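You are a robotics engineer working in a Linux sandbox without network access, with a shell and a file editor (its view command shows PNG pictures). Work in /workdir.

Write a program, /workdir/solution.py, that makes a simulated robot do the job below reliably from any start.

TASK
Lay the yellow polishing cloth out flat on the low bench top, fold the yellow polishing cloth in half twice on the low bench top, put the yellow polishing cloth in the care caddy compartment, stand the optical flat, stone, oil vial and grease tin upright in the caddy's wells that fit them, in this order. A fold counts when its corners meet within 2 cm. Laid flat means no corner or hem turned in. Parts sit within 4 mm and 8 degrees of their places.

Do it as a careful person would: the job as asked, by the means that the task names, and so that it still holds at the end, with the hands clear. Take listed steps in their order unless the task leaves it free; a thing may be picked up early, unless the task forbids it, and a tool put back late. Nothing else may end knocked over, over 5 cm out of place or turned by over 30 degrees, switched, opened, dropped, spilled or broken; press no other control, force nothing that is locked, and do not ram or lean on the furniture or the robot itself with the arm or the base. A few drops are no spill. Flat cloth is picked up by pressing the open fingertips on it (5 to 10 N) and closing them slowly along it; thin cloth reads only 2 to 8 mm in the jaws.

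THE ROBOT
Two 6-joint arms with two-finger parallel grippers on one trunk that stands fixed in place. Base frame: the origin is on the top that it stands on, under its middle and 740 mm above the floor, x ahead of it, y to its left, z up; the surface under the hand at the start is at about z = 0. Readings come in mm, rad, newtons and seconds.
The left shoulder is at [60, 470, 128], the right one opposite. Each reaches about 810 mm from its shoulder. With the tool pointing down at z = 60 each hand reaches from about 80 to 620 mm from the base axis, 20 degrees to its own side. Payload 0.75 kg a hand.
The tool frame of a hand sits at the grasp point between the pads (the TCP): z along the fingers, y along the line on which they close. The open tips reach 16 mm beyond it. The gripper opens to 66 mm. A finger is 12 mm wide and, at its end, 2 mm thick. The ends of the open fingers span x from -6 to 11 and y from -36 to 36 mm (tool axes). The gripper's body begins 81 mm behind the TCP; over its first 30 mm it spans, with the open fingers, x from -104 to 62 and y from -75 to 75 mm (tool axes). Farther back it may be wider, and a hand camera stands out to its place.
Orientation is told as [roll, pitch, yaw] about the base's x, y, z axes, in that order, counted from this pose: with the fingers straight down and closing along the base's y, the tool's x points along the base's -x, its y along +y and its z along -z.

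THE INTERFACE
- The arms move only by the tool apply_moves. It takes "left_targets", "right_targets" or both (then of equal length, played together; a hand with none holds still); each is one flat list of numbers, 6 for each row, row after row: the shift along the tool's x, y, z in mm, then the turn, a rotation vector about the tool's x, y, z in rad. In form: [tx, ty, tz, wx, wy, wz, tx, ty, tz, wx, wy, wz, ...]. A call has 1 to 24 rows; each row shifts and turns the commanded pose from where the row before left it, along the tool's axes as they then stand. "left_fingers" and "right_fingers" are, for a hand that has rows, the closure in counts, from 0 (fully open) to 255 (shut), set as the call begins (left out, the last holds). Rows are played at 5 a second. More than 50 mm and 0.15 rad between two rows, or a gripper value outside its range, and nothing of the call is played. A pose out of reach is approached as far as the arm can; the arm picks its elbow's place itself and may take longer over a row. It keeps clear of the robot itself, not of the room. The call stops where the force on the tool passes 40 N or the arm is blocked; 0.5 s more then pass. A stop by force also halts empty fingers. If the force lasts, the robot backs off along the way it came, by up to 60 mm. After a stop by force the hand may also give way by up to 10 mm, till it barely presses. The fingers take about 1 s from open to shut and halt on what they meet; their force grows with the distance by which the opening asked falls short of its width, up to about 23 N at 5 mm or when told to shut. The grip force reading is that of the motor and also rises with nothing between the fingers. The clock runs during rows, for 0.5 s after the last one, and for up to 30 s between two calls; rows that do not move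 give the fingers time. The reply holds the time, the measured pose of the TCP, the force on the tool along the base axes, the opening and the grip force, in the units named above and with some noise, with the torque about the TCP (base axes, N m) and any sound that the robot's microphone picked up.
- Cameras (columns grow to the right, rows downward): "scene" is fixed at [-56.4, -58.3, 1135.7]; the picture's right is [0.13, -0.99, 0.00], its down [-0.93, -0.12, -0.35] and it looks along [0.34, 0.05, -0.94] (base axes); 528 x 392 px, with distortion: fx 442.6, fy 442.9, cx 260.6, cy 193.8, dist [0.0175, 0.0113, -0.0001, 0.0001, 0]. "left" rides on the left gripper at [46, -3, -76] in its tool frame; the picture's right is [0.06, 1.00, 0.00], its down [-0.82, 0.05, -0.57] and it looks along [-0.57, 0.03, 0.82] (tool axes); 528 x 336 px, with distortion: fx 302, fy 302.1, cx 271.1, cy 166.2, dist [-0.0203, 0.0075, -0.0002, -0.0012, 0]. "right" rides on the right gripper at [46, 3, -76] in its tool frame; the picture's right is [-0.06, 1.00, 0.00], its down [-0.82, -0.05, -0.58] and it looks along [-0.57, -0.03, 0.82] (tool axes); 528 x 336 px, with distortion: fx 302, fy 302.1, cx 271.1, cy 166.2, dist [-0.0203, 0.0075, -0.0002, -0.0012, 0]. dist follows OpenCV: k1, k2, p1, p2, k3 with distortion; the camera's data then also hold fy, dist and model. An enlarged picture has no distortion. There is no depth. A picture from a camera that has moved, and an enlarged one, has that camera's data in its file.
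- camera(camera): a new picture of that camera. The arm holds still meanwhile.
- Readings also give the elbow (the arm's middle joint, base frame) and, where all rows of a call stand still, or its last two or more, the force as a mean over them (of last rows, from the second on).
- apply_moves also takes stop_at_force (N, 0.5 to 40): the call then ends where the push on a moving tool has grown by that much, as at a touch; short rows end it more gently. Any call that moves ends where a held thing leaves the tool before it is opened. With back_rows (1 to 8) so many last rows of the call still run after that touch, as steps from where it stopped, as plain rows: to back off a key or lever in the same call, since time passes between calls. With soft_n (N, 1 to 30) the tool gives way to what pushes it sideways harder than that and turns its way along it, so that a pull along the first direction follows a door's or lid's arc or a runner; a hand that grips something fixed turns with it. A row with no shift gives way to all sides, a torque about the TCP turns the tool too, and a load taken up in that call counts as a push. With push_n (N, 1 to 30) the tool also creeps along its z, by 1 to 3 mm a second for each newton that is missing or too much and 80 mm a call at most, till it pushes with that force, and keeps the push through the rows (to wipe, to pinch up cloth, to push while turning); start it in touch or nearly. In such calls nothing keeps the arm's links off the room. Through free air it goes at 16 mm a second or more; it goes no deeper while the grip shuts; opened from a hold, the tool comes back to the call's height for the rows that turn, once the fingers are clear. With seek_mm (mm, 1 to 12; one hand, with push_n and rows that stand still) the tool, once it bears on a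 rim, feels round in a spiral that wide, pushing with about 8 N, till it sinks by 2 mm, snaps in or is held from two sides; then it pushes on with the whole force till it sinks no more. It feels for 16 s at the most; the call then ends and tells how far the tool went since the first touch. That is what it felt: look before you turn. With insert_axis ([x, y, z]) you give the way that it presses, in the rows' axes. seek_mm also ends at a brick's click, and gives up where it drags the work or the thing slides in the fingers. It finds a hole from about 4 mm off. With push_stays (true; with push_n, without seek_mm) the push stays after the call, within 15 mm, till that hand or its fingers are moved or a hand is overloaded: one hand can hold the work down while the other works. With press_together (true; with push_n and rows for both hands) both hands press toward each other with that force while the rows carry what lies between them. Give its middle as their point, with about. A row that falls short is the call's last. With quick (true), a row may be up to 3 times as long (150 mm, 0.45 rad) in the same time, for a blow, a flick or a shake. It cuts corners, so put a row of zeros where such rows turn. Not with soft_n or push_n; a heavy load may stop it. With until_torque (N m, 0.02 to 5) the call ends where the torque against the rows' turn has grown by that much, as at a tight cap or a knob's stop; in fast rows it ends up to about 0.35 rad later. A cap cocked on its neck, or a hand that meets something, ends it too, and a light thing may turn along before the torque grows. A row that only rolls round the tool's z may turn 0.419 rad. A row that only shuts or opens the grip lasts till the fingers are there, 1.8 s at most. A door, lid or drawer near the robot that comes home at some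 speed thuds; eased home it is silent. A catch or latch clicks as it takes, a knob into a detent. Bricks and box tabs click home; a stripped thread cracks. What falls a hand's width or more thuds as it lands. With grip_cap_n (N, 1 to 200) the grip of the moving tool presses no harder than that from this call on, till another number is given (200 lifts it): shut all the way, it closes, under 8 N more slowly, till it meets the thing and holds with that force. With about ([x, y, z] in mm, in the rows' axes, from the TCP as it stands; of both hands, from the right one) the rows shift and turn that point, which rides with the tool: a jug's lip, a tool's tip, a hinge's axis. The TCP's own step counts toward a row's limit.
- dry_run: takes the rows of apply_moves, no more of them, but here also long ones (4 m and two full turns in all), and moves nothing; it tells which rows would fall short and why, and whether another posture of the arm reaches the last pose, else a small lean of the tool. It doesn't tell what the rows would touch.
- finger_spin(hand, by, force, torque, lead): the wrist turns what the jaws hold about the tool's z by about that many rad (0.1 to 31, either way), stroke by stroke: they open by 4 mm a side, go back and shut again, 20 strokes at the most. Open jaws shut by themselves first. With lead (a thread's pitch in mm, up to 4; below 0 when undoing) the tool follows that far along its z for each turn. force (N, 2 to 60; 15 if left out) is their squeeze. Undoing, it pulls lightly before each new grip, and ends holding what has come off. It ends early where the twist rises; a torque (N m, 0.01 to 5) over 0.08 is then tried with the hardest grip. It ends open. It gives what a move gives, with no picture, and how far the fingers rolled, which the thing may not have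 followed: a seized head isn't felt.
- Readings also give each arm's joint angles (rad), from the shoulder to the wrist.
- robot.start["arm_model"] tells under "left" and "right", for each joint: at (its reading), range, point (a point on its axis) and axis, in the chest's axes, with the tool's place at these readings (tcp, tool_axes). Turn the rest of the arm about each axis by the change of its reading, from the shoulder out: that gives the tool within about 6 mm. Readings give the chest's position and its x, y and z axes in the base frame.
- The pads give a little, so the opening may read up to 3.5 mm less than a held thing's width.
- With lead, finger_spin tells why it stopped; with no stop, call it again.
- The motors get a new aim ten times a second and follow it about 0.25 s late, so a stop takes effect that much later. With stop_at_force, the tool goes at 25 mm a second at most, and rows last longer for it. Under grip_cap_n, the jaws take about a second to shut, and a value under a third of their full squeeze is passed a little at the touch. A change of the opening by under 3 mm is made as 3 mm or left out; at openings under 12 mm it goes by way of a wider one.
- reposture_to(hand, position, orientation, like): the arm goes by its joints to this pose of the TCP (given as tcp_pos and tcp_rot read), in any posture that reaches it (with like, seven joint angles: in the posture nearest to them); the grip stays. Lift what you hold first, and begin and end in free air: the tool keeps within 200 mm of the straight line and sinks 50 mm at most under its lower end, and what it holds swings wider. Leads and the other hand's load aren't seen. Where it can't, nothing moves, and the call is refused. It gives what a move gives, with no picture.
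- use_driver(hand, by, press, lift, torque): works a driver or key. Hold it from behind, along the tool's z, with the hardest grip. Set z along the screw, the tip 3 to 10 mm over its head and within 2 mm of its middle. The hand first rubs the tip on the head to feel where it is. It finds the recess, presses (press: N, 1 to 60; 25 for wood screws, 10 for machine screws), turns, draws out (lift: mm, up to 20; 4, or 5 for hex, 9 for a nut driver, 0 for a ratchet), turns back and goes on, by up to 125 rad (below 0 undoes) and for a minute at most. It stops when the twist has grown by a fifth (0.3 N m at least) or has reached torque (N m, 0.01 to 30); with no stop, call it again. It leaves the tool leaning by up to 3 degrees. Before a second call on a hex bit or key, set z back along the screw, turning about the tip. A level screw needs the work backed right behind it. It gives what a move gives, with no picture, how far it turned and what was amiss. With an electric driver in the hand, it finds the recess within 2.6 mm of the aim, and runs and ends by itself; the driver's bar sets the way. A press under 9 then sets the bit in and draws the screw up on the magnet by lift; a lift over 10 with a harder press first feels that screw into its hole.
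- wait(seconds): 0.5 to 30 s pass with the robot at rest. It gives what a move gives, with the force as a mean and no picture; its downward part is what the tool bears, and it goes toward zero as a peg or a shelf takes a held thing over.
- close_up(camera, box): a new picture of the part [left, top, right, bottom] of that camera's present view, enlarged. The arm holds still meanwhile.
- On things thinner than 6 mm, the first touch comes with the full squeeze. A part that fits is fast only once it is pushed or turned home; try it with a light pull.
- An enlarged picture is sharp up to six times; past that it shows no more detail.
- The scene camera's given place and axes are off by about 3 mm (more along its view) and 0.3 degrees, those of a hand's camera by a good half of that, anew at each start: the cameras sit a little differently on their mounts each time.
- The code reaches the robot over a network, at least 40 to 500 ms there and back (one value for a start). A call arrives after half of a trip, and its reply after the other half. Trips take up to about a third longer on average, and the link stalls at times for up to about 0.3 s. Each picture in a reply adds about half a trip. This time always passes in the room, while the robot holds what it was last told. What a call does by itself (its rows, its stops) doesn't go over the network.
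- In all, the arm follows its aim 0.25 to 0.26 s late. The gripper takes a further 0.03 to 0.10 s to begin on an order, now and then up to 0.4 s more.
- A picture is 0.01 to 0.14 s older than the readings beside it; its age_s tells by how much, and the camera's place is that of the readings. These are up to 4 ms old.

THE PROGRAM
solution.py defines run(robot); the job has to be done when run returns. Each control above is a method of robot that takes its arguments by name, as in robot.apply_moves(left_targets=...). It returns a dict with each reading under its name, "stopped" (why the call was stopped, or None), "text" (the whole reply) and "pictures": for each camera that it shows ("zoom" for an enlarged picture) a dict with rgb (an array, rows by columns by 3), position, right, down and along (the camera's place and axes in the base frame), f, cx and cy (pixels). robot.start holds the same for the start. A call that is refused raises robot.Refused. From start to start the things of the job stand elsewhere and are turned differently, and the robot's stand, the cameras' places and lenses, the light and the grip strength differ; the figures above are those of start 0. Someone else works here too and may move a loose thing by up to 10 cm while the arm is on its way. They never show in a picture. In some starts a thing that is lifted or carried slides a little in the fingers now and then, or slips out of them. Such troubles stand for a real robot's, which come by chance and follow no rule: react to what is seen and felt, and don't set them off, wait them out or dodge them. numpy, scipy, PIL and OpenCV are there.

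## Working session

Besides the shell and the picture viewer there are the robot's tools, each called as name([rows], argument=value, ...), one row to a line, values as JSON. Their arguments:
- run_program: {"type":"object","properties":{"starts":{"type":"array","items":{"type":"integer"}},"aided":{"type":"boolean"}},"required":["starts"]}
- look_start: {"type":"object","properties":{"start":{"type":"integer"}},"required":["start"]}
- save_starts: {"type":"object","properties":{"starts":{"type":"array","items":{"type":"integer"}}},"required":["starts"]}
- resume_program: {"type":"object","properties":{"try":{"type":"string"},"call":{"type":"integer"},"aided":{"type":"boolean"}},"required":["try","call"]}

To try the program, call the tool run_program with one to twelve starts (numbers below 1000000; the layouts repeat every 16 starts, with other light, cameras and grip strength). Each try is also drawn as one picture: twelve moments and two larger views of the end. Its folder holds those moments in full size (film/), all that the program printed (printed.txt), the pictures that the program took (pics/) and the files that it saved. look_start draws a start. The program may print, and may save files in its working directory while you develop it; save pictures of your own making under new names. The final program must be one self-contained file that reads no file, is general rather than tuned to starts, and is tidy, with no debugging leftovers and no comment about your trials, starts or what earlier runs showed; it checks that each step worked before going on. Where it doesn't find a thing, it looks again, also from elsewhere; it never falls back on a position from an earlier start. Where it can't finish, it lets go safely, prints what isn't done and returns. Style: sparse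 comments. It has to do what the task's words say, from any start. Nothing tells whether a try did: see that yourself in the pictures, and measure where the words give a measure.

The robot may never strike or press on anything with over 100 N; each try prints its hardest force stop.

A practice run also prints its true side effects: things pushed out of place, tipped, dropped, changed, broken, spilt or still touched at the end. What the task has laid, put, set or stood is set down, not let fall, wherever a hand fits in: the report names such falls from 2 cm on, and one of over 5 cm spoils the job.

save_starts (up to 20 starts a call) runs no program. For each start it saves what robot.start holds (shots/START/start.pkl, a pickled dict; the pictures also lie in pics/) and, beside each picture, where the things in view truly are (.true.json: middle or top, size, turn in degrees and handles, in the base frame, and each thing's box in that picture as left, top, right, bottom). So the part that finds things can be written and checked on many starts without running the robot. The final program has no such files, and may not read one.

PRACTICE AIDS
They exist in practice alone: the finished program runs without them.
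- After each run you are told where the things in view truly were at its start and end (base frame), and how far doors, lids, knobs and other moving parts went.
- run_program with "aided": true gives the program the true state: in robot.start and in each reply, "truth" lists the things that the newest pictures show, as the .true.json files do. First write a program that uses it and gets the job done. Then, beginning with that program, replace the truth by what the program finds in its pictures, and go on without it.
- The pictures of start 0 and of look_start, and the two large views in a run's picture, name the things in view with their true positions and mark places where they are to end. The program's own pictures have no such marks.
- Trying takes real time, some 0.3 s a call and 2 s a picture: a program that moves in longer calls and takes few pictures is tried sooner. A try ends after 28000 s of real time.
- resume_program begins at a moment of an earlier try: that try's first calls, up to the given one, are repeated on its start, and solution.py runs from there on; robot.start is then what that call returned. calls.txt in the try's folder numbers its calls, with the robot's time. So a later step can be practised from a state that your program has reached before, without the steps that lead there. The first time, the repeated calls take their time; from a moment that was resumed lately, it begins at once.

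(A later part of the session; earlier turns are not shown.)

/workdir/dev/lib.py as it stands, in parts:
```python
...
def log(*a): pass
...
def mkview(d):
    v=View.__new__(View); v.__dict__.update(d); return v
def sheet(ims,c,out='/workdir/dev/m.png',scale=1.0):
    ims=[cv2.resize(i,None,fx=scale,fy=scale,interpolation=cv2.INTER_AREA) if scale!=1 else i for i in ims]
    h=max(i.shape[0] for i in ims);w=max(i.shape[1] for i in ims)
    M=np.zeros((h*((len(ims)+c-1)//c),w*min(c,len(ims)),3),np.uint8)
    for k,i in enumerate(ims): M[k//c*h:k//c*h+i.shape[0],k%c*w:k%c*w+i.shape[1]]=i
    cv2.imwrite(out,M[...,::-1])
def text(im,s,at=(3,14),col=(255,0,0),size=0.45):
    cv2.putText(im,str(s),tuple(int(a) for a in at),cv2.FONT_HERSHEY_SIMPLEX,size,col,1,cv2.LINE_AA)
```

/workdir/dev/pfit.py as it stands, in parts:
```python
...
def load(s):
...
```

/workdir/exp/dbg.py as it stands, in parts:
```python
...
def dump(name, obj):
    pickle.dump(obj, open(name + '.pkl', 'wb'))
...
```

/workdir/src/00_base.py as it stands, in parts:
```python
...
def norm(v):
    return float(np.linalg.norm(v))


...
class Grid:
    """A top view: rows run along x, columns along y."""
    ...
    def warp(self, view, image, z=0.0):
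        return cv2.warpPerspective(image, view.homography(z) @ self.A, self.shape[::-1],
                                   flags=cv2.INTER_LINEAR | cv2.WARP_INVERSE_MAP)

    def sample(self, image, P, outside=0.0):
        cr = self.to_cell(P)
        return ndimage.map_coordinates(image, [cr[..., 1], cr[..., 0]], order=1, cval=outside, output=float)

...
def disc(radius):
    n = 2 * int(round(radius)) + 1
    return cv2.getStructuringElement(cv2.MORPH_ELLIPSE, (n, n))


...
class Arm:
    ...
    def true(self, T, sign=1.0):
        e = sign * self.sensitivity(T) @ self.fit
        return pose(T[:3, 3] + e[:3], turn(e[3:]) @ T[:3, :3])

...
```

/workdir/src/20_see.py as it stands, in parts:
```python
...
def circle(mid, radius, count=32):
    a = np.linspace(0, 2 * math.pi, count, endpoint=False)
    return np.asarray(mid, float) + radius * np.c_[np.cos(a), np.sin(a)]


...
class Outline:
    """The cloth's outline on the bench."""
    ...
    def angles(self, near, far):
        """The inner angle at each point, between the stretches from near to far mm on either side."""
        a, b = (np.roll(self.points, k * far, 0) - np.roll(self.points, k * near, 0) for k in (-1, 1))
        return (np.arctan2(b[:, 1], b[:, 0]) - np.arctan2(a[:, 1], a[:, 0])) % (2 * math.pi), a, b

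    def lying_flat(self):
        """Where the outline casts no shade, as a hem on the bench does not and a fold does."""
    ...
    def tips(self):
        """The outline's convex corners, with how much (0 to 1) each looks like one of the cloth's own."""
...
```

```bash
cd /workdir && cat src/25_parts.py exp/e43.py dev/lg.sh
```

```text
# ---------------------------------------------------------------- finding the parts

PARTS = ("flat", "stone", "vial", "tin")
HALF = {"flat": vec(22, 22, 16), "stone": vec(9, 25, 17), "vial": vec(14, 14, 36), "tin": vec(18, 18, 18)}
BOARD_HALF = vec(130, 40, 9)
# Coloured bands: colour, radius, lower and upper end, and whether each end's face shows that colour.
BANDS = {"flat": [("dark", 21.4, -15.4, 15.4, True, True)], "stone": [("red", None, -17.0, 17.0, True, True)],
         "vial": [("blue", 13.8, -14.5, 9.8, False, False), ("yellow", 8.5, 20.8, 35.3, False, True)],
         "tin": [("green", 18.0, -2.0, 17.0, False, True)]}
SLIDE, SLIDE_AND_TILT = np.eye(6)[[0, 1, 5]], np.eye(6)


def tint(view, colour):
    """How much (0 to 1) each pixel has of this colour."""
    r, g, b = cv2.split(cv2.GaussianBlur((view.rgb / view.white).astype(np.float32), (0, 0), 0.6))
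    value, lo, hi = {"red": (np.minimum(r - g, r - 2 * g + b) / (r + 0.05), 0.1, 0.36),
                     "green": ((g - np.maximum(r, b)) / (g + 0.05), 0.06, 0.33),
                     "blue": ((b - np.maximum(r, g)) / (b + 0.05), 0.12, 0.42),
                     "yellow": ((np.minimum(r, g) - b) / (r + 0.05), 0.18, 0.52),
                     "dark": (-np.log((r + g + b) / 3 + 0.02), 0.25, 2.0)}[colour]
    return np.clip((value - lo) / (hi - lo), 0, 1)


def layers_of(name, views):
    """One picture for each view and band, bright where the band's colour is."""
    layers = []
    for view in views:
        for band in BANDS[name]:
            layer = copy.copy(view)
            layer.band, layer.tint, layer.rgb_seen = band, tint(view, band[0]), view.rgb
            layer.rgb = np.dstack([255 * layer.tint ** 2] * 3)
            layers.append(layer)
    return layers


def rim_of(name, band, eye):
    """Points, tangents and outward directions of a band's outline as seen from eye, in the part's frame."""
    _, radius, low, high, *faces = band
    pieces, marks = [], np.linspace(0.1, 0.9, 7)[:, None]
    if radius is None:
        half = HALF[name] - 0.4
        for k, (s, t) in ((k, st) for k in range(3) for st in ((1, 1), (1, -1), (-1, 1), (-1, -1))):
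            run, a, b = np.roll(np.eye(3), -k, 0) * [[1], [s], [t]]
            if (eye @ a > half @ abs(a)) != (eye @ b > half @ abs(b)):
                pieces.append(((a + b + run * (2 * marks - 1)) * half, run, a + b))
    else:
        toward, spread = bearing(eye), math.acos(min(1.0, radius / max(norm(eye[:2]), 1e-6)))
        for s in (-1, 1) if spread > 0.3 else ():
            out = heading(toward + s * spread)
            pieces.append((radius * out + UP * (low + (high - low) * marks), UP, out))
        for z, sign, coloured in zip((low, high), (-1, 1), faces):
            behind = coloured and sign * (eye[2] - z) > 0
            a = np.linspace(-0.93, 0.93, 14) * (math.pi - spread if behind else spread) + toward + math.pi * behind
            out = np.c_[np.cos(a), np.sin(a), 0 * a]
            pieces.append((radius * out + z * UP, np.cross(UP, out), out if behind else sign * UP))
    P, D, out = (np.vstack([np.broadcast_to(piece[k], piece[0].shape) for piece in pieces]) for k in range(3))
    return P, D * np.where((np.cross(D, out) * (eye - P)).sum(1) > 0, 1, -1)[:, None]


def contrasts(name, layers, T, shifts, reach):
    """How well (0 to 1) the part's outline follows its colour's edges, at this pose moved by each shift."""
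    total, count = 0.0, 0
    for layer in layers:
        P, D = rim_of(name, layer.band, apply(inv(T), layer.eye))
        P, D = apply(T, P), D @ T[:3, :3].T
        uv = layer.project(P)
        keep = layer.shows(uv)
        if keep.any():
            n = (layer.project(P + D) - uv)[keep, ::-1] * [1, -1]
            n *= max(1.5, reach * layer.scale(T[:3, 3])) / np.linalg.norm(n, axis=1, keepdims=True).clip(1e-6)
            moves = layer.project(T[:3, 3] + shifts) - layer.project(T[:3, 3])
            inner, outer = (cv2.remap(layer.tint, (uv[keep] + s * n + moves[:, None]).astype(np.float32), None,
                                      cv2.INTER_LINEAR, borderMode=cv2.BORDER_REPLICATE) for s in (-1, 1))
            total = total + np.clip((inner - outer) / (0.17 if name == "flat" else 0.6), -0.5, 1).sum(1)
            count += keep.sum()
    return np.zeros(len(shifts)) + total / max(count, 30)


def contrast(name, layers, T):
    return contrasts(name, layers, T, np.zeros((1, 3)), 1.2)[0]


def refine(name, layers, T, reaches, free):
    """Fits the part's pose; the rows of free are the shifts and turns that it may make."""
    def moved(x):
        x = x @ free
        return pose(T[:3, 3] + x[:3], turn(x[3:]) @ T[:3, :3])

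    def edges(x, layer):
        M = moved(x)
        P, D = rim_of(name, layer.band, apply(inv(M), layer.eye))
        P = P @ M[:3, :3].T
        return P + M[:3, 3], D @ M[:3, :3].T, free[:, :3] + np.cross(free[:, 3:], P[:, None])

    return moved(fit_edges(layers, edges, np.zeros(len(free)), abs(free) @ [15, 15, 15, 0.5, 0.5, 0.5], reaches, darker=True)[0])


def blob_score(name, layers, P):
    """How much the pictures show a patch of the part's colour and size, clear of its surround, at these points."""
    total, seen = 0.0, 0.0
    for layer in layers:
        size = {"dark": 20.0, "red": 19.0, "green": 16.0, "blue": 14.0, "yellow": 9.0}[layer.band[0]] * layer.scale(P.mean(0))
        image = layer.tint
        if name == "flat":
            glare = (layer.rgb_seen > np.minimum(1.1 * layer.white, 235)).all(2).astype(np.uint8)
            image = np.maximum(np.clip(1.75 * image - 0.2, 0, 1), cv2.dilate(cv2.morphologyEx(glare, cv2.MORPH_OPEN, disc(size / 5)), disc(size / 6)))
        image = cv2.GaussianBlur(image, (0, 0), 0.4 * size)
        uv = layer.project(P)
        samples = [ndimage.map_coordinates(image, (uv + d).T[::-1], order=1, mode="nearest")
                   for d in np.vstack([(0, 0), circle((0, 0), 2.1 * size, 10)])]
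        ring = np.sort(samples[1:], axis=0)
        weight = layer.shows(uv) * (0.4 if layer.band[0] == "yellow" else 1.0)
        total, seen = total + weight * (samples[0] - (ring[-3] + ring.mean(0)) / 2), seen + weight
    return total / np.maximum(seen, 0.75 * np.max(seen) + 1e-6)


def hull_of(name):
    half = HALF[name]
    rim = rectangle((0, 0), half[:2]) if name == "stone" else circle((0, 0), half[0], 16)
    return np.vstack([level(rim, -half[2]), level(rim, half[2])])


def height_of(name, R):
    """How far the part reaches below its middle when turned so."""
    if name == "stone":
        return abs(R[2]) @ HALF[name]
    return HALF[name][0] * norm(R[2, :2]) + HALF[name][2] * abs(R[2, 2])


def postures(name):
    """Ways in which the part may rest squarely, and ways in which it may lean."""
    def spun(tilts, count, full=math.pi):
        return [turn([0, 0, full * k / count]) @ turn(np.radians([*t, 0])) for t in tilts for k in range(count)]

    if name == "stone":
        return spun([(0, 0), (0, 90), (90, 0)], 18), spun([(0, 45), (0, -45), (40, 0), (-40, 0)], 6)
    if name == "flat":
        return spun([(0, 0)], 1) + spun([(0, 90)], 18), spun([(0, 30), (0, 60)], 10, 2 * math.pi)
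    return (spun([(0, 0), (0, 180)], 1) + spun([(0, 90)], 36, 2 * math.pi),
            spun([(0, 35), (0, 65), (0, 120)], 10, 2 * math.pi))


def fit_part(name, views, near, floors=(0.0, 2 * BOARD_HALF[2])):
    """The pose of the part that the first view shows about at near, and how well it fits all the views."""
    layers, ray = layers_of(name, views), near - views[0].eye
    band = UP * sum(BANDS[name][0][2:4]) / 2
    shifts = level(Grid((-18, -18), (19, 19), 1.5).points().reshape(-1, 2))
    resting, leaning_ways = postures(name)
    kinds = [([(R, floor + height_of(name, R)) for R in resting for floor in floors], SLIDE, 0.1)]
    if len(views) > 1:
        kinds.append(([(R, z) for R in leaning_ways for z in (22.0, 28.0, 34.0)], SLIDE_AND_TILT, 0.0))
    fits = []
    for ways, free, bonus in kinds:
        trials = []
        for R, z in ways:
            T = pose(near - R @ band + (z + (R @ band)[2] - near[2]) * ray / ray[2], R)
            scores = contrasts(name, layers, T, shifts, 2.0)
            trials.append((scores.max(), shifted(T, shifts[scores.argmax()])))
        for _, T in sorted(trials, key=lambda trial: -trial[0])[:5]:
            T = refine(name, layers, T, (2.5, 2, 1.5) if free is SLIDE else (5, 4, 3, 2, 1.5), free)
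            fits.append((contrast(name, layers, T), bonus, T))
    quality, _, T = max(fits, key=lambda fit: fit[0] + fit[1])
    return T, quality


def glass_up(views, T):
    """Above 0 if the flat's glass is at its upper end, below 0 if at the other, 0 if no picture tells."""
    votes = 0.0
    for view, end in ((v, e) for v in views for e in (1, -1)):
        facing = unit(view.eye - apply(T, 15.5 * end * UP)) @ T[:3, 2] * end
        rings = [view.project(apply(T, level(circle((0, 0), r, 24), 15.5 * end))) for r in (13.0, 19.6)]
        shown = view.shows(rings[0]) & view.shows(rings[1])
        if facing > 0.25 and shown.sum() >= 12:
            inner, rim = (ndimage.map_coordinates(view.rgb[..., 1] + 8.0, uv[shown].T[::-1], order=1) for uv in rings)
            votes += end * facing * np.clip(np.median(np.log(inner / rim)) - 0.055, -0.05, 0.1)
    return votes


def spots_of(name, views, allowed, count=4):
    """The likeliest places of the part among the allowed cells of the bench, each with the view that shows it best."""
    P = level(BENCH.points()[allowed], 25.0)
    score, best = np.zeros(BENCH.shape), np.zeros((len(views), len(P)))
    for k, view in enumerate(views):
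        shown = ((P - view.eye) @ view.T[:3, 2] > 60) & view.shows(view.project(P))
        if shown.any():
            best[k, shown] = blob_score(name, layers_of(name, [view]), P[shown])
    score[allowed] = best.max(0)
    peaks = np.flatnonzero(((score == ndimage.maximum_filter(score, 11)) & (score > 0.03))[allowed])
    return [(P[i], views[best[:, i].argmax()]) for i in peaks[np.argsort(-score[allowed][peaks])][:count]]


def paint_board(grid, T):
    inner, outer = (grid.fill(apply(T, level(rectangle((0, 0), BOARD_HALF[:2] + d)))) for d in (0, 24))
    return 2.0 * inner - outer


def guess_board(view):
    r, g, b = cv2.split(cv2.blur((view.rgb / view.white).astype(np.float32), (3, 3)))
    slate = ((b - r) / (g + 0.05) > 0.05) & (g > 0.42) & (g < 0.82)
    top = BENCH.warp(view, slate.astype(np.float32) - 0.3 * (g > 0.82), 2 * BOARD_HALF[2]).astype(np.float32)
    top *= BENCH.points()[..., 0] > 40
    score, T = best_match([(top, paint_board)], 165, np.radians(np.arange(0, 180, 4)))
    return T if score > 8000 else None


def fit_board(views, T, reaches=(10, 6, 3, 2)):
    P, N = along_outline(rectangle((0, 0), BOARD_HALF[:2]), 4.0, 10.0)

    def edges(x, view):
        M = flat_pose(*x)
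        out = level(N) @ M[:3, :3].T
        Q = apply(M, level(P))
        Q[:, 2] = 2 * BOARD_HALF[2] * (((view.eye - Q) * out).sum(1) < 0)
        return Q, np.cross(UP, out), np.stack([Q * 0 + (1, 0, 0), Q * 0 + (0, 1, 0), np.cross(UP, Q - M[:3, 3])], 1)

    x, share = fit_edges(views, edges, [*T[:2, 3], yaw_of(T)], (10, 10, 0.1), reaches, darker=True)
    return flat_pose(*x), share
def run(robot):
    rig = Rig(robot); restore(rig, '058_start8'); bench = Bench(rig)
    home, bench.caddy, bench.board, bench.parts, _ = pickle.load(open('/workdir/runs/058_start8/bench.pkl', 'rb'))
    cloth = Cloth(bench); h = 'right'
    for k, (yaw, lean, rows, push) in enumerate(((0, 0, 7, 7), (0, 0, 18, 7), (0.9, 0, 7, 7), (0, 0, 7, 12), (0.9, 0.35, 7, 7), (-0.6, 0, 18, 9))):
        sh = cloth.look(); tip = max(sh.tips(), key=lambda t: t['at'][0])
        spot = tip['at'] + 46 * tip['inward']
        T = tip_pose(at(spot, 0), leaning(yaw, lean))
        rig.travel({h: shifted(T, 50 * UP)}, 140, fingers={h: 48})
        rig.lower({h: T}, (20, 8))
        def say(n):
            W = rig.where(h); log('   ', n, 'tip', tip_of(W) - tip_of(T), 'tilt mm', round(48 * W[2, 1], 1), 'F', rig.force(h), 'tq', np.array(rig.state[h + '_torque']) * 100, 'w', rig.width(h), 't', rig.state['time_s'])
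        log((yaw, lean, rows, push), spot); say('over')
        rig.play({h: [None] * rows}, push_n=push); say('push')
        if k == 0: log(rig.state['text'][:300])
        save('p%d' % k, rig.picture(h).rgb[::-1, ::-1])
        rig.grip({h: 0}, 6, push_n=push); say('shut')
        rig.grip({h: 58}, 6, push_n=push)
        cloth.ease_off([h]); cloth.let_go([h], 58)
#!/bin/bash
# lg.sh RUN START [exclude-regex]
grep -v -e '^left\|^right\|spot\|^caddy\|^tow\|  grip\|towed\|area\|^y ' /workdir/runs/$1_start$2/log.txt | grep -v -e "${3:-zzzz}" | sed 's/array//g; s/^\(c[0-9][0-9]\) \[\[.*\] /\1 /; s/  */ /g' | cut -c1-${W:-150}
```

```bash
cd /workdir && for s in 8; do echo "== $s"; W=190 dev/lg.sh 058 $s; done; ls runs | grep 058; grep -h "pinch" runs/058_*/log.txt | sed 's/array//g; s/  */ /g' | cut -c1-150 | head -70
```

```text
== 8
c00 0.21 top 65.0
 quad [187.5 143.9 97.3 287.9] [48. 0.8 21. 18.3]
 lift left [479.4 278.6 0. ]
 pinch [('left', ([ 0.5, 1.2, -0.3]), 7.7)]
 catch [(([351. , 31.8, 273.8]), 0.10725102513421662)]
 caught 1.8 [-8.1 18.8 31.4]
 draw 275.9941012766921 -45 [0.11, 0.11]
c01 0.44 top 47.0
 quad [275.3 328.1 270. 85.5] [ 8.4 14.7 63.9 12.2]
 pair 3.8 [387. 69.6] [263.6 144. ] 144 False
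 lift right [395.5 -29.3 0. ]
 pinch [('right', ([ 1.9, 2.2, -0.5]), 0.0)]
c02 0.44 top 48.0
 quad [270.5 327.2 270.7 90.4] [11.1 14. 63.4 12.4]
 pair 3.8 [387. 69.3] [263.6 145. ] 145 False
 lift right [392. -28.8 0. ]
 pinch [('right', ([ 2.5, 1.8, -0.5]), 0.0)]
c03 0.44 top 33.0
 quad [479.4 89.3 243.4 413.2] [ 50.5 131.6 62.3 24.4]
 lift right [385. -26.2 0. ]
 pinch [('right', ([ 1.5, 3. , -0.4]), 0.0)]
c04 0.44 top 33.0
 quad [482. 94.3 243.6 413.2] [ 50. 134.4 61.3 24.2]
 lift right [381.3 -26.3 0. ]
 pinch [('right', ([ 4.3, 1.2, -0.4]), 1.0)]
c05 0.43 top 34.0
 quad [404.8 18.2 248.7 393.6] [31.1 83.4 70.5 27.3]
 lift left [361.6 64.9 0. ]
 pinch [('left', ([-1. , 0.5, -1.4]), 2.8)]
 catch [(([312.1, 8.6, 177.1]), 0.5065160394363237)]
 caught 2.8 [-4.6 18.6 28.1]
 draw 379.97836822976353 -45 [0.11, 0.11]
058_start0
058_start1
058_start10
058_start12
058_start14
058_start2
058_start5
058_start7
058_start8
058_start9
 pinch [('left', ([-2.2, -1.3, 0.1]), 4.6)]
 pinch [('left', ([-3.3, -9.1, 1. ]), 2.6), ('right', ([-2.9, 0.7, 0. ]), 2.8)]
 pinch [('left', ([-1.2, 0.3, -0.2]), 2.4), ('right', ([-0.1, 0.8, 0.4]), 2.6)]
 pinch [('left', ([0.5, 1.4, 0.7]), 7.0), ('right', ([ 0.3, -0.7, -0. ]), 2.8)]
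 pinch [('left', ([-0.2, -1. , -0.6]), 8.4), ('right', ([ 0.6, -1.1, -0. ]), 3.2)]
 pinch [('left', ([ 8.2, -11.7, 2.7]), 2.8), ('right', ([-3.9, 1.6, 1. ]), 3.2)]
 pinch [('left', ([-0.9, 0.8, -0. ]), 3.8)]
 pinch [('right', ([1.4, 1.6, 1.9]), 3.5)]
 pinch [('right', ([-0.4, 0.1, -1.5]), 3.8)]
 pinch [('right', ([-1. , -0.4, 1.8]), 11.5)]
 pinch [('right', ([-0.7, 0.1, 0.5]), 3.5)]
 pinch [('left', ([-1.4, -0.4, -0.6]), 3.5)]
 pinch [('left', ([-0.9, -0.8, -1.6]), 9.0)]
 pinch [('right', ([-0.8, -0.1, -1.9]), 3.0)]
 pinch [('right', ([-3.1, 1.7, 0.2]), 3.8)]
 pinch [('right', ([ 3.1, 2.2, -2. ]), 3.0)]
 pinch [('right', ([-5.3, 2.7, 1. ]), 6.5)]
 pinch [('left', ([ 1.7, -3.2, 3.5]), 4.2)]
 pinch [('left', ([ 1. , 2.7, -0.2]), 3.0)]
 pinch [('left', ([ 0.9, -3.4, 0.3]), 4.4)]
 pinch [('right', ([ 3.3, 4. , -1.9]), 0.0)]
 pinch [('right', ([ 1.6, 4.5, -1.6]), 0.0)]
 pinch [('right', ([ 1.9, 3.8, -1.7]), 0.0)]
 pinch [('right', ([ 1.7, 5.4, -1.9]), 0.0)]
 pinch [('left', ([-0. , 1. , 0.2]), 1.9)]
 pinch [('left', ([ 1.7, -3.7, -1.2]), 0.0), ('right', ([ 1.1, -1.7, -2.5]), 2.6)]
 pinch [('left', ([ -0.9, -15.2, 1.3]), 0.0), ('right', ([ 0.9, -2.5, -2.6]), 4.2)]
 pinch [('left', ([ 1.2, -11.4, 1.2]), 0.0), ('right', ([-0. , -0.2, -2.4]), 2.2)]
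 pinch [('right', ([ 0.8, -1.7, -2.5]), 3.5)]
 pinch [('right', ([ 1.8, -3.2, -1.5]), 4.8)]
 pinch [('left', ([-1.1, -3.4, 0.2]), 1.5)]
 pinch [('left', ([-0.6, 0.2, -0.1]), 3.0), ('right', ([0.5, 0.4, 0.7]), 3.0)]
 pinch [('left', ([-0. , 1.7, 0.1]), 3.2)]
 pinch [('left', ([-0.1, -0.2, -0.5]), 3.8)]
 pinch [('left', ([-0.8, 0.5, -1.1]), 2.7)]
 pinch [('left', ([ 1. , 0.6, -1.3]), 2.7)]
 pinch [('left', ([-1.6, 0.1, -0.4]), 4.1), ('right', ([-0.5, 1.7, 0. ]), 3.0)]
 pinch [('left', ([-0.1, 1. , -1.1]), 2.7), ('right', ([0.5, 0.7, 0.4]), 2.7)]
 pinch [('left', ([-0.6, -1.2, 0. ]), 8.1)]
 pinch [('right', ([5.6, 0.9, 1.1]), 0.0)]
 pinch [('left', ([-1.2, -2.9, -0.1]), 3.1)]
 pinch [('right', ([ 0.1, -0.1, -1. ]), 3.4)]
 pinch [('right', ([ 2. , -0.5, 0.6]), 4.4)]
 pinch [('right', ([ 0.1, -0.9, -1.4]), 4.2)]
 pinch [('left', ([ 0.5, 1.2, -0.3]), 7.7)]
 pinch [('right', ([ 1.9, 2.2, -0.5]), 0.0)]
 pinch [('right', ([ 2.5, 1.8, -0.5]), 0.0)]
 pinch [('right', ([ 1.5, 3. , -0.4]), 0.0)]
 pinch [('right', ([ 4.3, 1.2, -0.4]), 1.0)]
 pinch [('left', ([-1. , 0.5, -1.4]), 2.8)]
 pinch [('left', ([-0.3, 0. , -0.1]), 9.9)]
 pinch [('left', ([-1.5, -0.6, -0.5]), 4.6)]
 pinch [('left', ([-4.6, 0.3, 2.4]), 4.6)]
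 pinch [('right', ([-0.7, 0. , -0.7]), 3.5)]
 pinch [('right', ([ 0.1, -1.8, 0.2]), 6.0)]
 pinch [('right', ([ 3.3, -1.8, -0.9]), 5.1)]
```

```bash
cd /workdir && cat dev/mont.py; python3 dev/mont.py 3 1 runs/058_start8/c01.png runs/058_start8/c04.png runs/059_start8/p0.png
```

```text
import sys
from PIL import Image, ImageDraw
def mont(files,out,cols=3,scale=1.0):
    ims=[Image.open(f).convert('RGB') for f in files]
    ims=[i.resize((int(i.width*scale),int(i.height*scale)),Image.LANCZOS) for i in ims]
    w=max(i.width for i in ims);h=max(i.height for i in ims)
    rows=(len(ims)+cols-1)//cols
    M=Image.new('RGB',(w*min(cols,len(ims)),h*rows))
    for k,i in enumerate(ims):
        ImageDraw.Draw(i).text((3,3),files[k].split('/')[-1][:-4],fill=(255,0,0))
        M.paste(i,((k%cols)*w,(k//cols)*h))
    M.save(out)
if __name__=='__main__':
    mont(sys.argv[3:],'/workdir/dev/m.png',int(sys.argv[1]),float(sys.argv[2]))
```

View /workdir/dev/m.png

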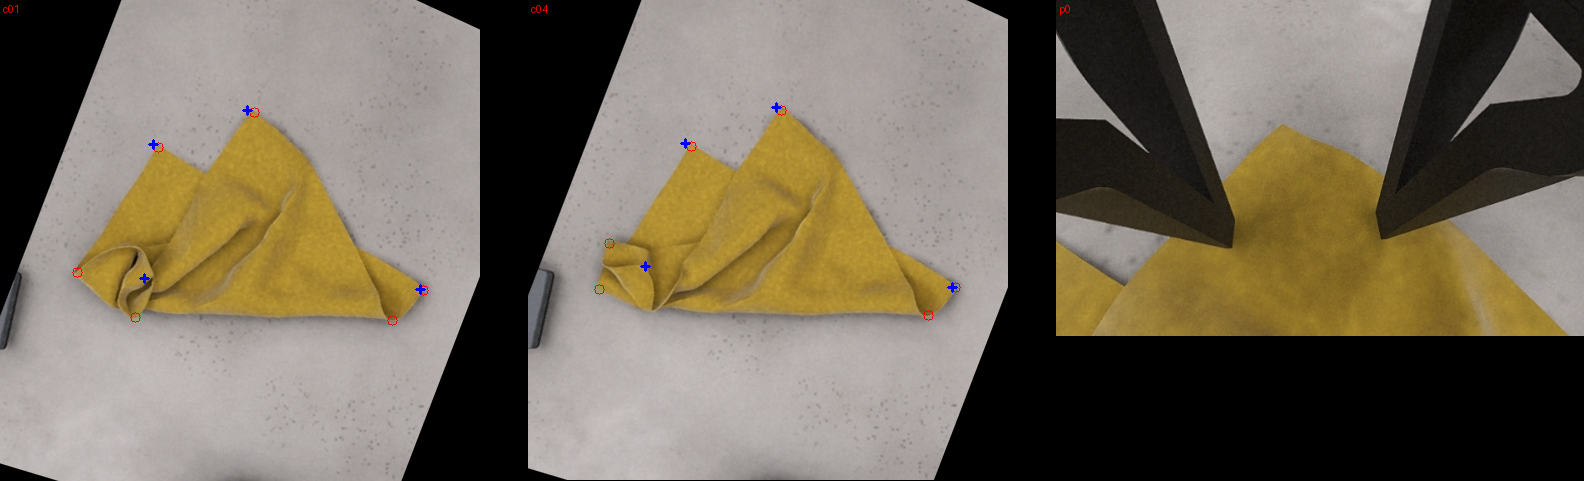

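```bash
cd /workdir; cat dev/lib.py dev/fake.py; ls runs/05[678]_*/c*.pkl | grep -v cal | wc -l
```

```text
import glob,pickle,sys,os
src=''.join(open(p).read() for p in sorted(glob.glob('/workdir/src/*.py')))
def log(*a): pass
exec(compile(src,'src','exec'))
np.set_printoptions(precision=2, suppress=True, linewidth=200)
def mkview(d):
    v=View.__new__(View); v.__dict__.update(d); return v
def sheet(ims,c,out='/workdir/dev/m.png',scale=1.0):
    ims=[cv2.resize(i,None,fx=scale,fy=scale,interpolation=cv2.INTER_AREA) if scale!=1 else i for i in ims]
    h=max(i.shape[0] for i in ims);w=max(i.shape[1] for i in ims)
    M=np.zeros((h*((len(ims)+c-1)//c),w*min(c,len(ims)),3),np.uint8)
    for k,i in enumerate(ims): M[k//c*h:k//c*h+i.shape[0],k%c*w:k%c*w+i.shape[1]]=i
    cv2.imwrite(out,M[...,::-1])
def text(im,s,at=(3,14),col=(255,0,0),size=0.45):
    cv2.putText(im,str(s),tuple(int(a) for a in at),cv2.FONT_HERSHEY_SIMPLEX,size,col,1,cv2.LINE_AA)
from lib import *
class Fake:
    def __init__(s,k=0):
        s.start=pickle.load(open(f'/workdir/shots/{k}/start.pkl','rb'))
def fake_rig(k=0):
    rig=Rig.__new__(Rig); rig.robot=Fake(k); rig.state=dict(rig.robot.start)
    chest=np.array(rig.state['chest position'],float)
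    rig.arm={h:Arm(rig.state['arm_model'][h],chest) for h in HANDS}; rig.scene=View(rig.state['pictures']['scene']); rig.speckles=None
    rig.mount_error={h:np.zeros(3) for h in HANDS}
    return rig
def put(rig,h,T):
    rig.state[h+'_tcp_pos']=T[:3,3].tolist(); rig.state[h+'_tcp_rot']=Rotation.from_matrix(T[:3,:3]@DOWN_AXES).as_euler('xyz').tolist()
if __name__=='__main__':
    rig=fake_rig(); h='right'; put(rig,h,pose(vec(230,-20,130),pointing_down(2.2,(0.3,0.1))))
    def play(paths,fingers=None,**o):
        for T in paths[h]:
            a=rig.arm[h]; print(T[:3,3],a.inverse(T)[0],round(a.margin(T),2),round(norm(T[:3,3]-a.hand*T[:3,2]-a.shoulder)))
        put(rig,h,T)
    rig.play=play; rig.park(h)
150
```

```bash
cd /workdir && cat > dev/tipdata.py <<'E'
from lib import *
from multiprocessing import Pool
def one(f):
    d,white,T=pickle.load(open(f,'rb')); v=mkview(d); o=Outline(v)
    C=np.array(T['cloth']['own_corners'])
    rows=[]
    close=o.angles(0,9)[0]; flat=o.lying_flat()
    for t in o.tips():
        i=np.argmin(np.linalg.norm(o.points-t['at'],axis=1))
        lying=[flat[(i+w*np.arange(4,34))%len(flat)].mean() for w in (1,-1)]
        near=[flat[(i+w*np.arange(0,16))%len(flat)].mean() for w in (1,-1)]
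        dd=np.linalg.norm(C[:,:2]-t['at'],axis=1); k=dd.argmin()
        rows.append((f,dd[k],C[k,2],t['own'],t['angle'],close[i],o.angles(3,16)[0][i],min(lying),max(lying),min(near),max(near),T['cloth']['lies_open'],*t['at']))
    return rows
if __name__=='__main__':
    fs=[f for f in sorted(glob.glob('/workdir/runs/05[678]_*/c[0-9]*.pkl'))]
    with Pool(8) as p: R=sum(p.map(one,fs),[])
    pickle.dump(R,open('/workdir/dev/tips.pkl','wb'))
    A=np.array([r[1:] for r in R]); true=A[:,0]<14
    print(len(A),true.sum())
    for lo,hi in ((0,.05),(.05,.15),(.15,.35),(.35,.6),(.6,1.1)):
        m=(A[:,2]>=lo)&(A[:,2]<hi); print(lo,hi,m.sum(),true[m].sum())
E
cd dev && nproc && time python3 tipdata.py
```

```text
2
778 338
0 0.05 352 88
0.05 0.15 138 31
0.15 0.35 132 81
0.35 0.6 47 31
0.6 1.1 109 107
real	0m9.517s
user	0m17.609s
sys	0m0.528s
```

```bash
cd /workdir/dev && cat > tipview.py <<'E'
from lib import *
R=pickle.load(open('tips.pkl','rb')); rng=np.random.default_rng(1)
sel=[[r for r in R if r[1]<14 and .1<r[3]<.6],[r for r in R if r[1]>=14 and .1<r[3]<.9]]
ims=[]
for S in sel:
    for k in rng.permutation(len(S))[:30]:
        r=S[k]; d,white,T=pickle.load(open(r[0],'rb')); v=mkview(d); c=np.array(r[-2:])
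        g=Grid(c-50,c+50,0.7); im=g.warp(v,v.rgb,2)
        text(im,'%.2f a%d c%d'%(r[3],np.degrees(r[4]),np.degrees(r[5])),(2,10),size=.35); text(im,'%.1f %.1f z%d'%(r[7],r[8],r[2]),(2,138),size=.35); ims.append(im)
sheet(ims,10)
E
python3 tipview.py
```

```text
(no output)
```

View /workdir/dev/m.png

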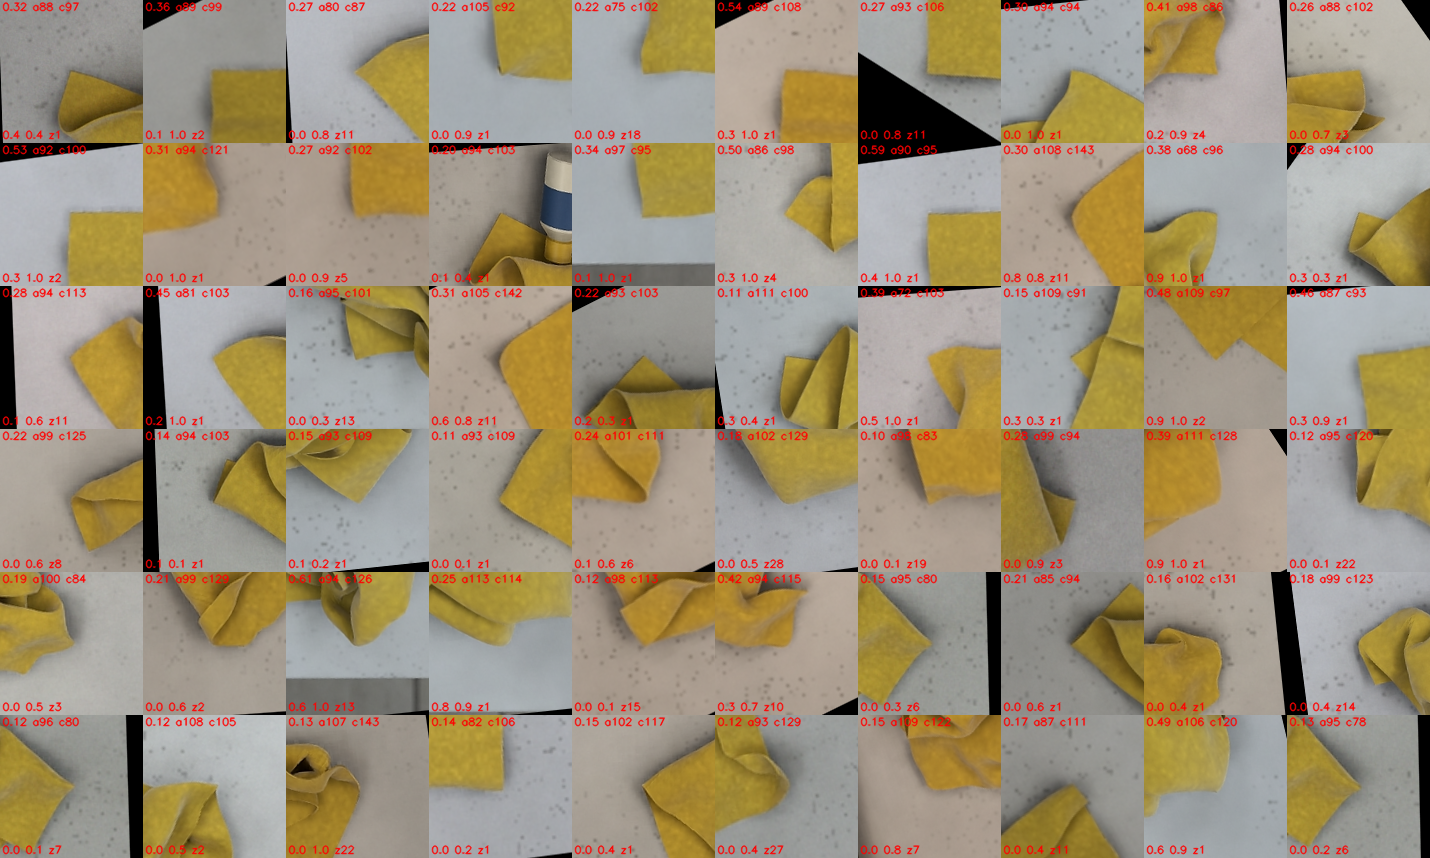

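```bash
cd /workdir/dev && cat > tipdata.py <<'E'
from lib import *
from multiprocessing import Pool
def one(f):
    d,white,T=pickle.load(open(f,'rb')); v=mkview(d); o=Outline(v)
    C=np.array(T['cloth']['own_corners'])
    rows=[]
    close=o.angles(0,9)[0]; flat=o.lying_flat()
    red=np.log(o.grid.warp(v,v.rgb[...,0],2).astype(np.float32)+5)
    g=ndimage.gaussian_gradient_magnitude(red,1.2)*cv2.erode(o.mask,disc(4))
    for t in o.tips():
        i=np.argmin(np.linalg.norm(o.points-t['at'],axis=1))
        lying=[flat[(i+w*np.arange(4,34))%len(flat)].mean() for w in (1,-1)]
        dd=np.linalg.norm(C[:,:2]-t['at'],axis=1); k=dd.argmin()
        E=[]
        for r,s in ((12,16),(20,22)):
            P=t['at']+s*t['inward']+np.vstack([circle((0,0),q,24) for q in np.linspace(2,r,8)])
            E.append(np.percentile(o.grid.sample(g,P),93))
        rows.append((f,dd[k],C[k,2],t['own'],t['angle'],close[i],o.angles(3,16)[0][i],min(lying),max(lying),*E,T['cloth']['lies_open'],*t['at']))
    return rows
if __name__=='__main__':
    fs=[f for f in sorted(glob.glob('/workdir/runs/05[678]_*/c[0-9]*.pkl'))]
    with Pool(2) as p: R=sum(p.map(one,fs),[])
    pickle.dump(R,open('/workdir/dev/tips.pkl','wb'))
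E
python3 tipdata.py; cat > tipfit.py <<'E'
from lib import *
R=pickle.load(open('tips.pkl','rb')); A=np.array([r[1:] for r in R]); y=(A[:,0]<14)*1.0
ang,close,mid,lmin,lmax,e1,e2=A[:,3:10].T
F={'ang':abs(ang-np.pi/2),'obt':np.maximum(ang-np.pi/2,0),'close':close,'closed':abs(close-1.65),'mid':abs(mid-np.pi/2),'lmin':lmin,'lmax':lmax,'e1':np.log(e1+.003),'e2':np.log(e2+.003)}
def fit(keys):
    X=np.c_[np.ones(len(y)),np.array([F[k] for k in keys]).T]
    f=lambda w:np.logaddexp(0,-(2*y-1)*(X@w)).mean()+1e-4*w[1:]@w[1:]
    r=optimize.minimize(f,np.zeros(X.shape[1])); p=1/(1+np.exp(-X@r.x))
    print(keys,r.x,round(r.fun,3),[(int((p>t).sum()),int(y[p>t].sum())) for t in (.3,.5,.7,.9)])
for k in (['ang','close','lmin','lmax'],['ang','close','lmin','lmax','e1'],['ang','close','lmin','lmax','e2'],['ang','close','lmax','e2'],['mid','close','lmin','lmax','e2'],list(F)): fit(k)
print(np.percentile(e2[y>0],[10,50,90]),np.percentile(e2[y==0],[10,50,90]),y.sum())
E
python3 tipfit.py
```

```text
['ang', 'close', 'lmin', 'lmax'] [ 5.31 -1.17 -3.3   0.93  2.06] 0.432 [(431, 295), (330, 265), (220, 196), (89, 84)]
['ang', 'close', 'lmin', 'lmax', 'e1'] [ 4.11 -1.1  -3.23  0.84  1.84 -0.34] 0.428 [(444, 302), (313, 254), (220, 198), (98, 93)]
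['ang', 'close', 'lmin', 'lmax', 'e2'] [ 4.1  -1.1  -3.25  0.81  1.86 -0.35] 0.428 [(442, 300), (312, 253), (219, 198), (97, 93)]
['ang', 'close', 'lmax', 'e2'] [ 4.   -1.12 -3.26  2.23 -0.39] 0.431 [(438, 297), (319, 260), (225, 199), (79, 75)]
['mid', 'close', 'lmin', 'lmax', 'e2'] [ 3.83 -1.77 -3.18  0.64  2.06 -0.4 ] 0.413 [(439, 300), (317, 255), (234, 205), (112, 111)]
['ang', 'obt', 'close', 'closed', 'mid', 'lmin', 'lmax', 'e1', 'e2'] [ 2.36  1.3  -2.09 -2.24 -1.43 -0.9   0.77  1.88 -0.22 -0.19] 0.398 [(427, 295), (326, 262), (242, 217), (121, 119)]
[0.01 0.01 0.07] [0.01 0.04 0.11] 338.0
```

```bash
cd /workdir && grep -n -B2 -e "travel\|SHORT\|FAILED" runs/058_*/log.txt | sed 's/array//g; s/  */ /g; s/runs.058_//; s/.log.txt//' | cut -c1-330 | head -50
```

```text
start0-55- quad [317. 296.6 315.7 273.7] [23.4 4.3 1.3 0.2]
start0-56- pair 5.5 [ 171.8 -194.4] [ 466.5 -179.1] 313 True
start0:57:SHORT left [ 176.5 -163.5 140. ] [ 175. -154.5 109.5] call 195 []
--
start1-30- caught 7.3 [ -7.3 -16.9 27.9]
start1-31- draw 205.3660501969129 -45 [0.11, 0.11]
start1:32:travel fell short {'left': (([204.3, 721.7, 250. ]), ([271.8, 686.7, 238. ])), 'right': (([ 204.3, -721.5, 250. ]), ([ 288. , -676.9, 225.2]))}
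--
start1-51- STOP 201 stopped in row 9 (left hand): the held thing left the tool; the commanded pose is now the measured one [0.3, 8.0]
start1-52- STOP 205 stopped in row 4 (left hand): the force on the tool passed its limit at 40 N (the readings are from after the stop); the commanded pose is now the measured one [36.4, 35.7]
start1:53:travel stopped in row 4 (left hand): the force on the tool passed its limit at 40 N (the readings are from after the stop); the commanded pose is now the measured one {'left': (([204.3, 721.7, 250. ]), ([406.7, 68.4, 126.1])), 'right': (([ 204.3, -721.5, 250. ]), ([417. , -91.8, 154.5]))}
--
start2-30- hung [[131, -225, 338], [90, -86, 164], [140, 80, 334], [185, -83, 131]] [2.6, 3.0] [[144, 70, 351], [146, -156, 346]]
start2-31- down [[420, -211, 18], [251, -79, 6], [456, 78, 12], [403, -62, 1]] [2.6, 3.0] [[455, 64, 27], [452, -152, 26]]
start2:32:FAILED the left hand cannot reach [493. 66. 61.]
--
start9-56- draw 163.0594025067674 -45 [0.11, 0.11]
start9-57- STOP 220 stopped in row 6 (right hand): the force on the tool passed its limit at 40 N (the readings are from after the stop); the commanded pose is now the measured one [36.1, 35.9]
start9:58:travel stopped in row 6 (right hand): the force on the tool passed its limit at 40 N (the readings are from after the stop); the commanded pose is now the measured one {'left': (([204.4, 721.7, 250. ]), ([253. , 50.2, 192.1])), 'right': (([ 204.4, -721.5, 250. ]), ([ 262.2, -156.7, 159.9]))}
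```

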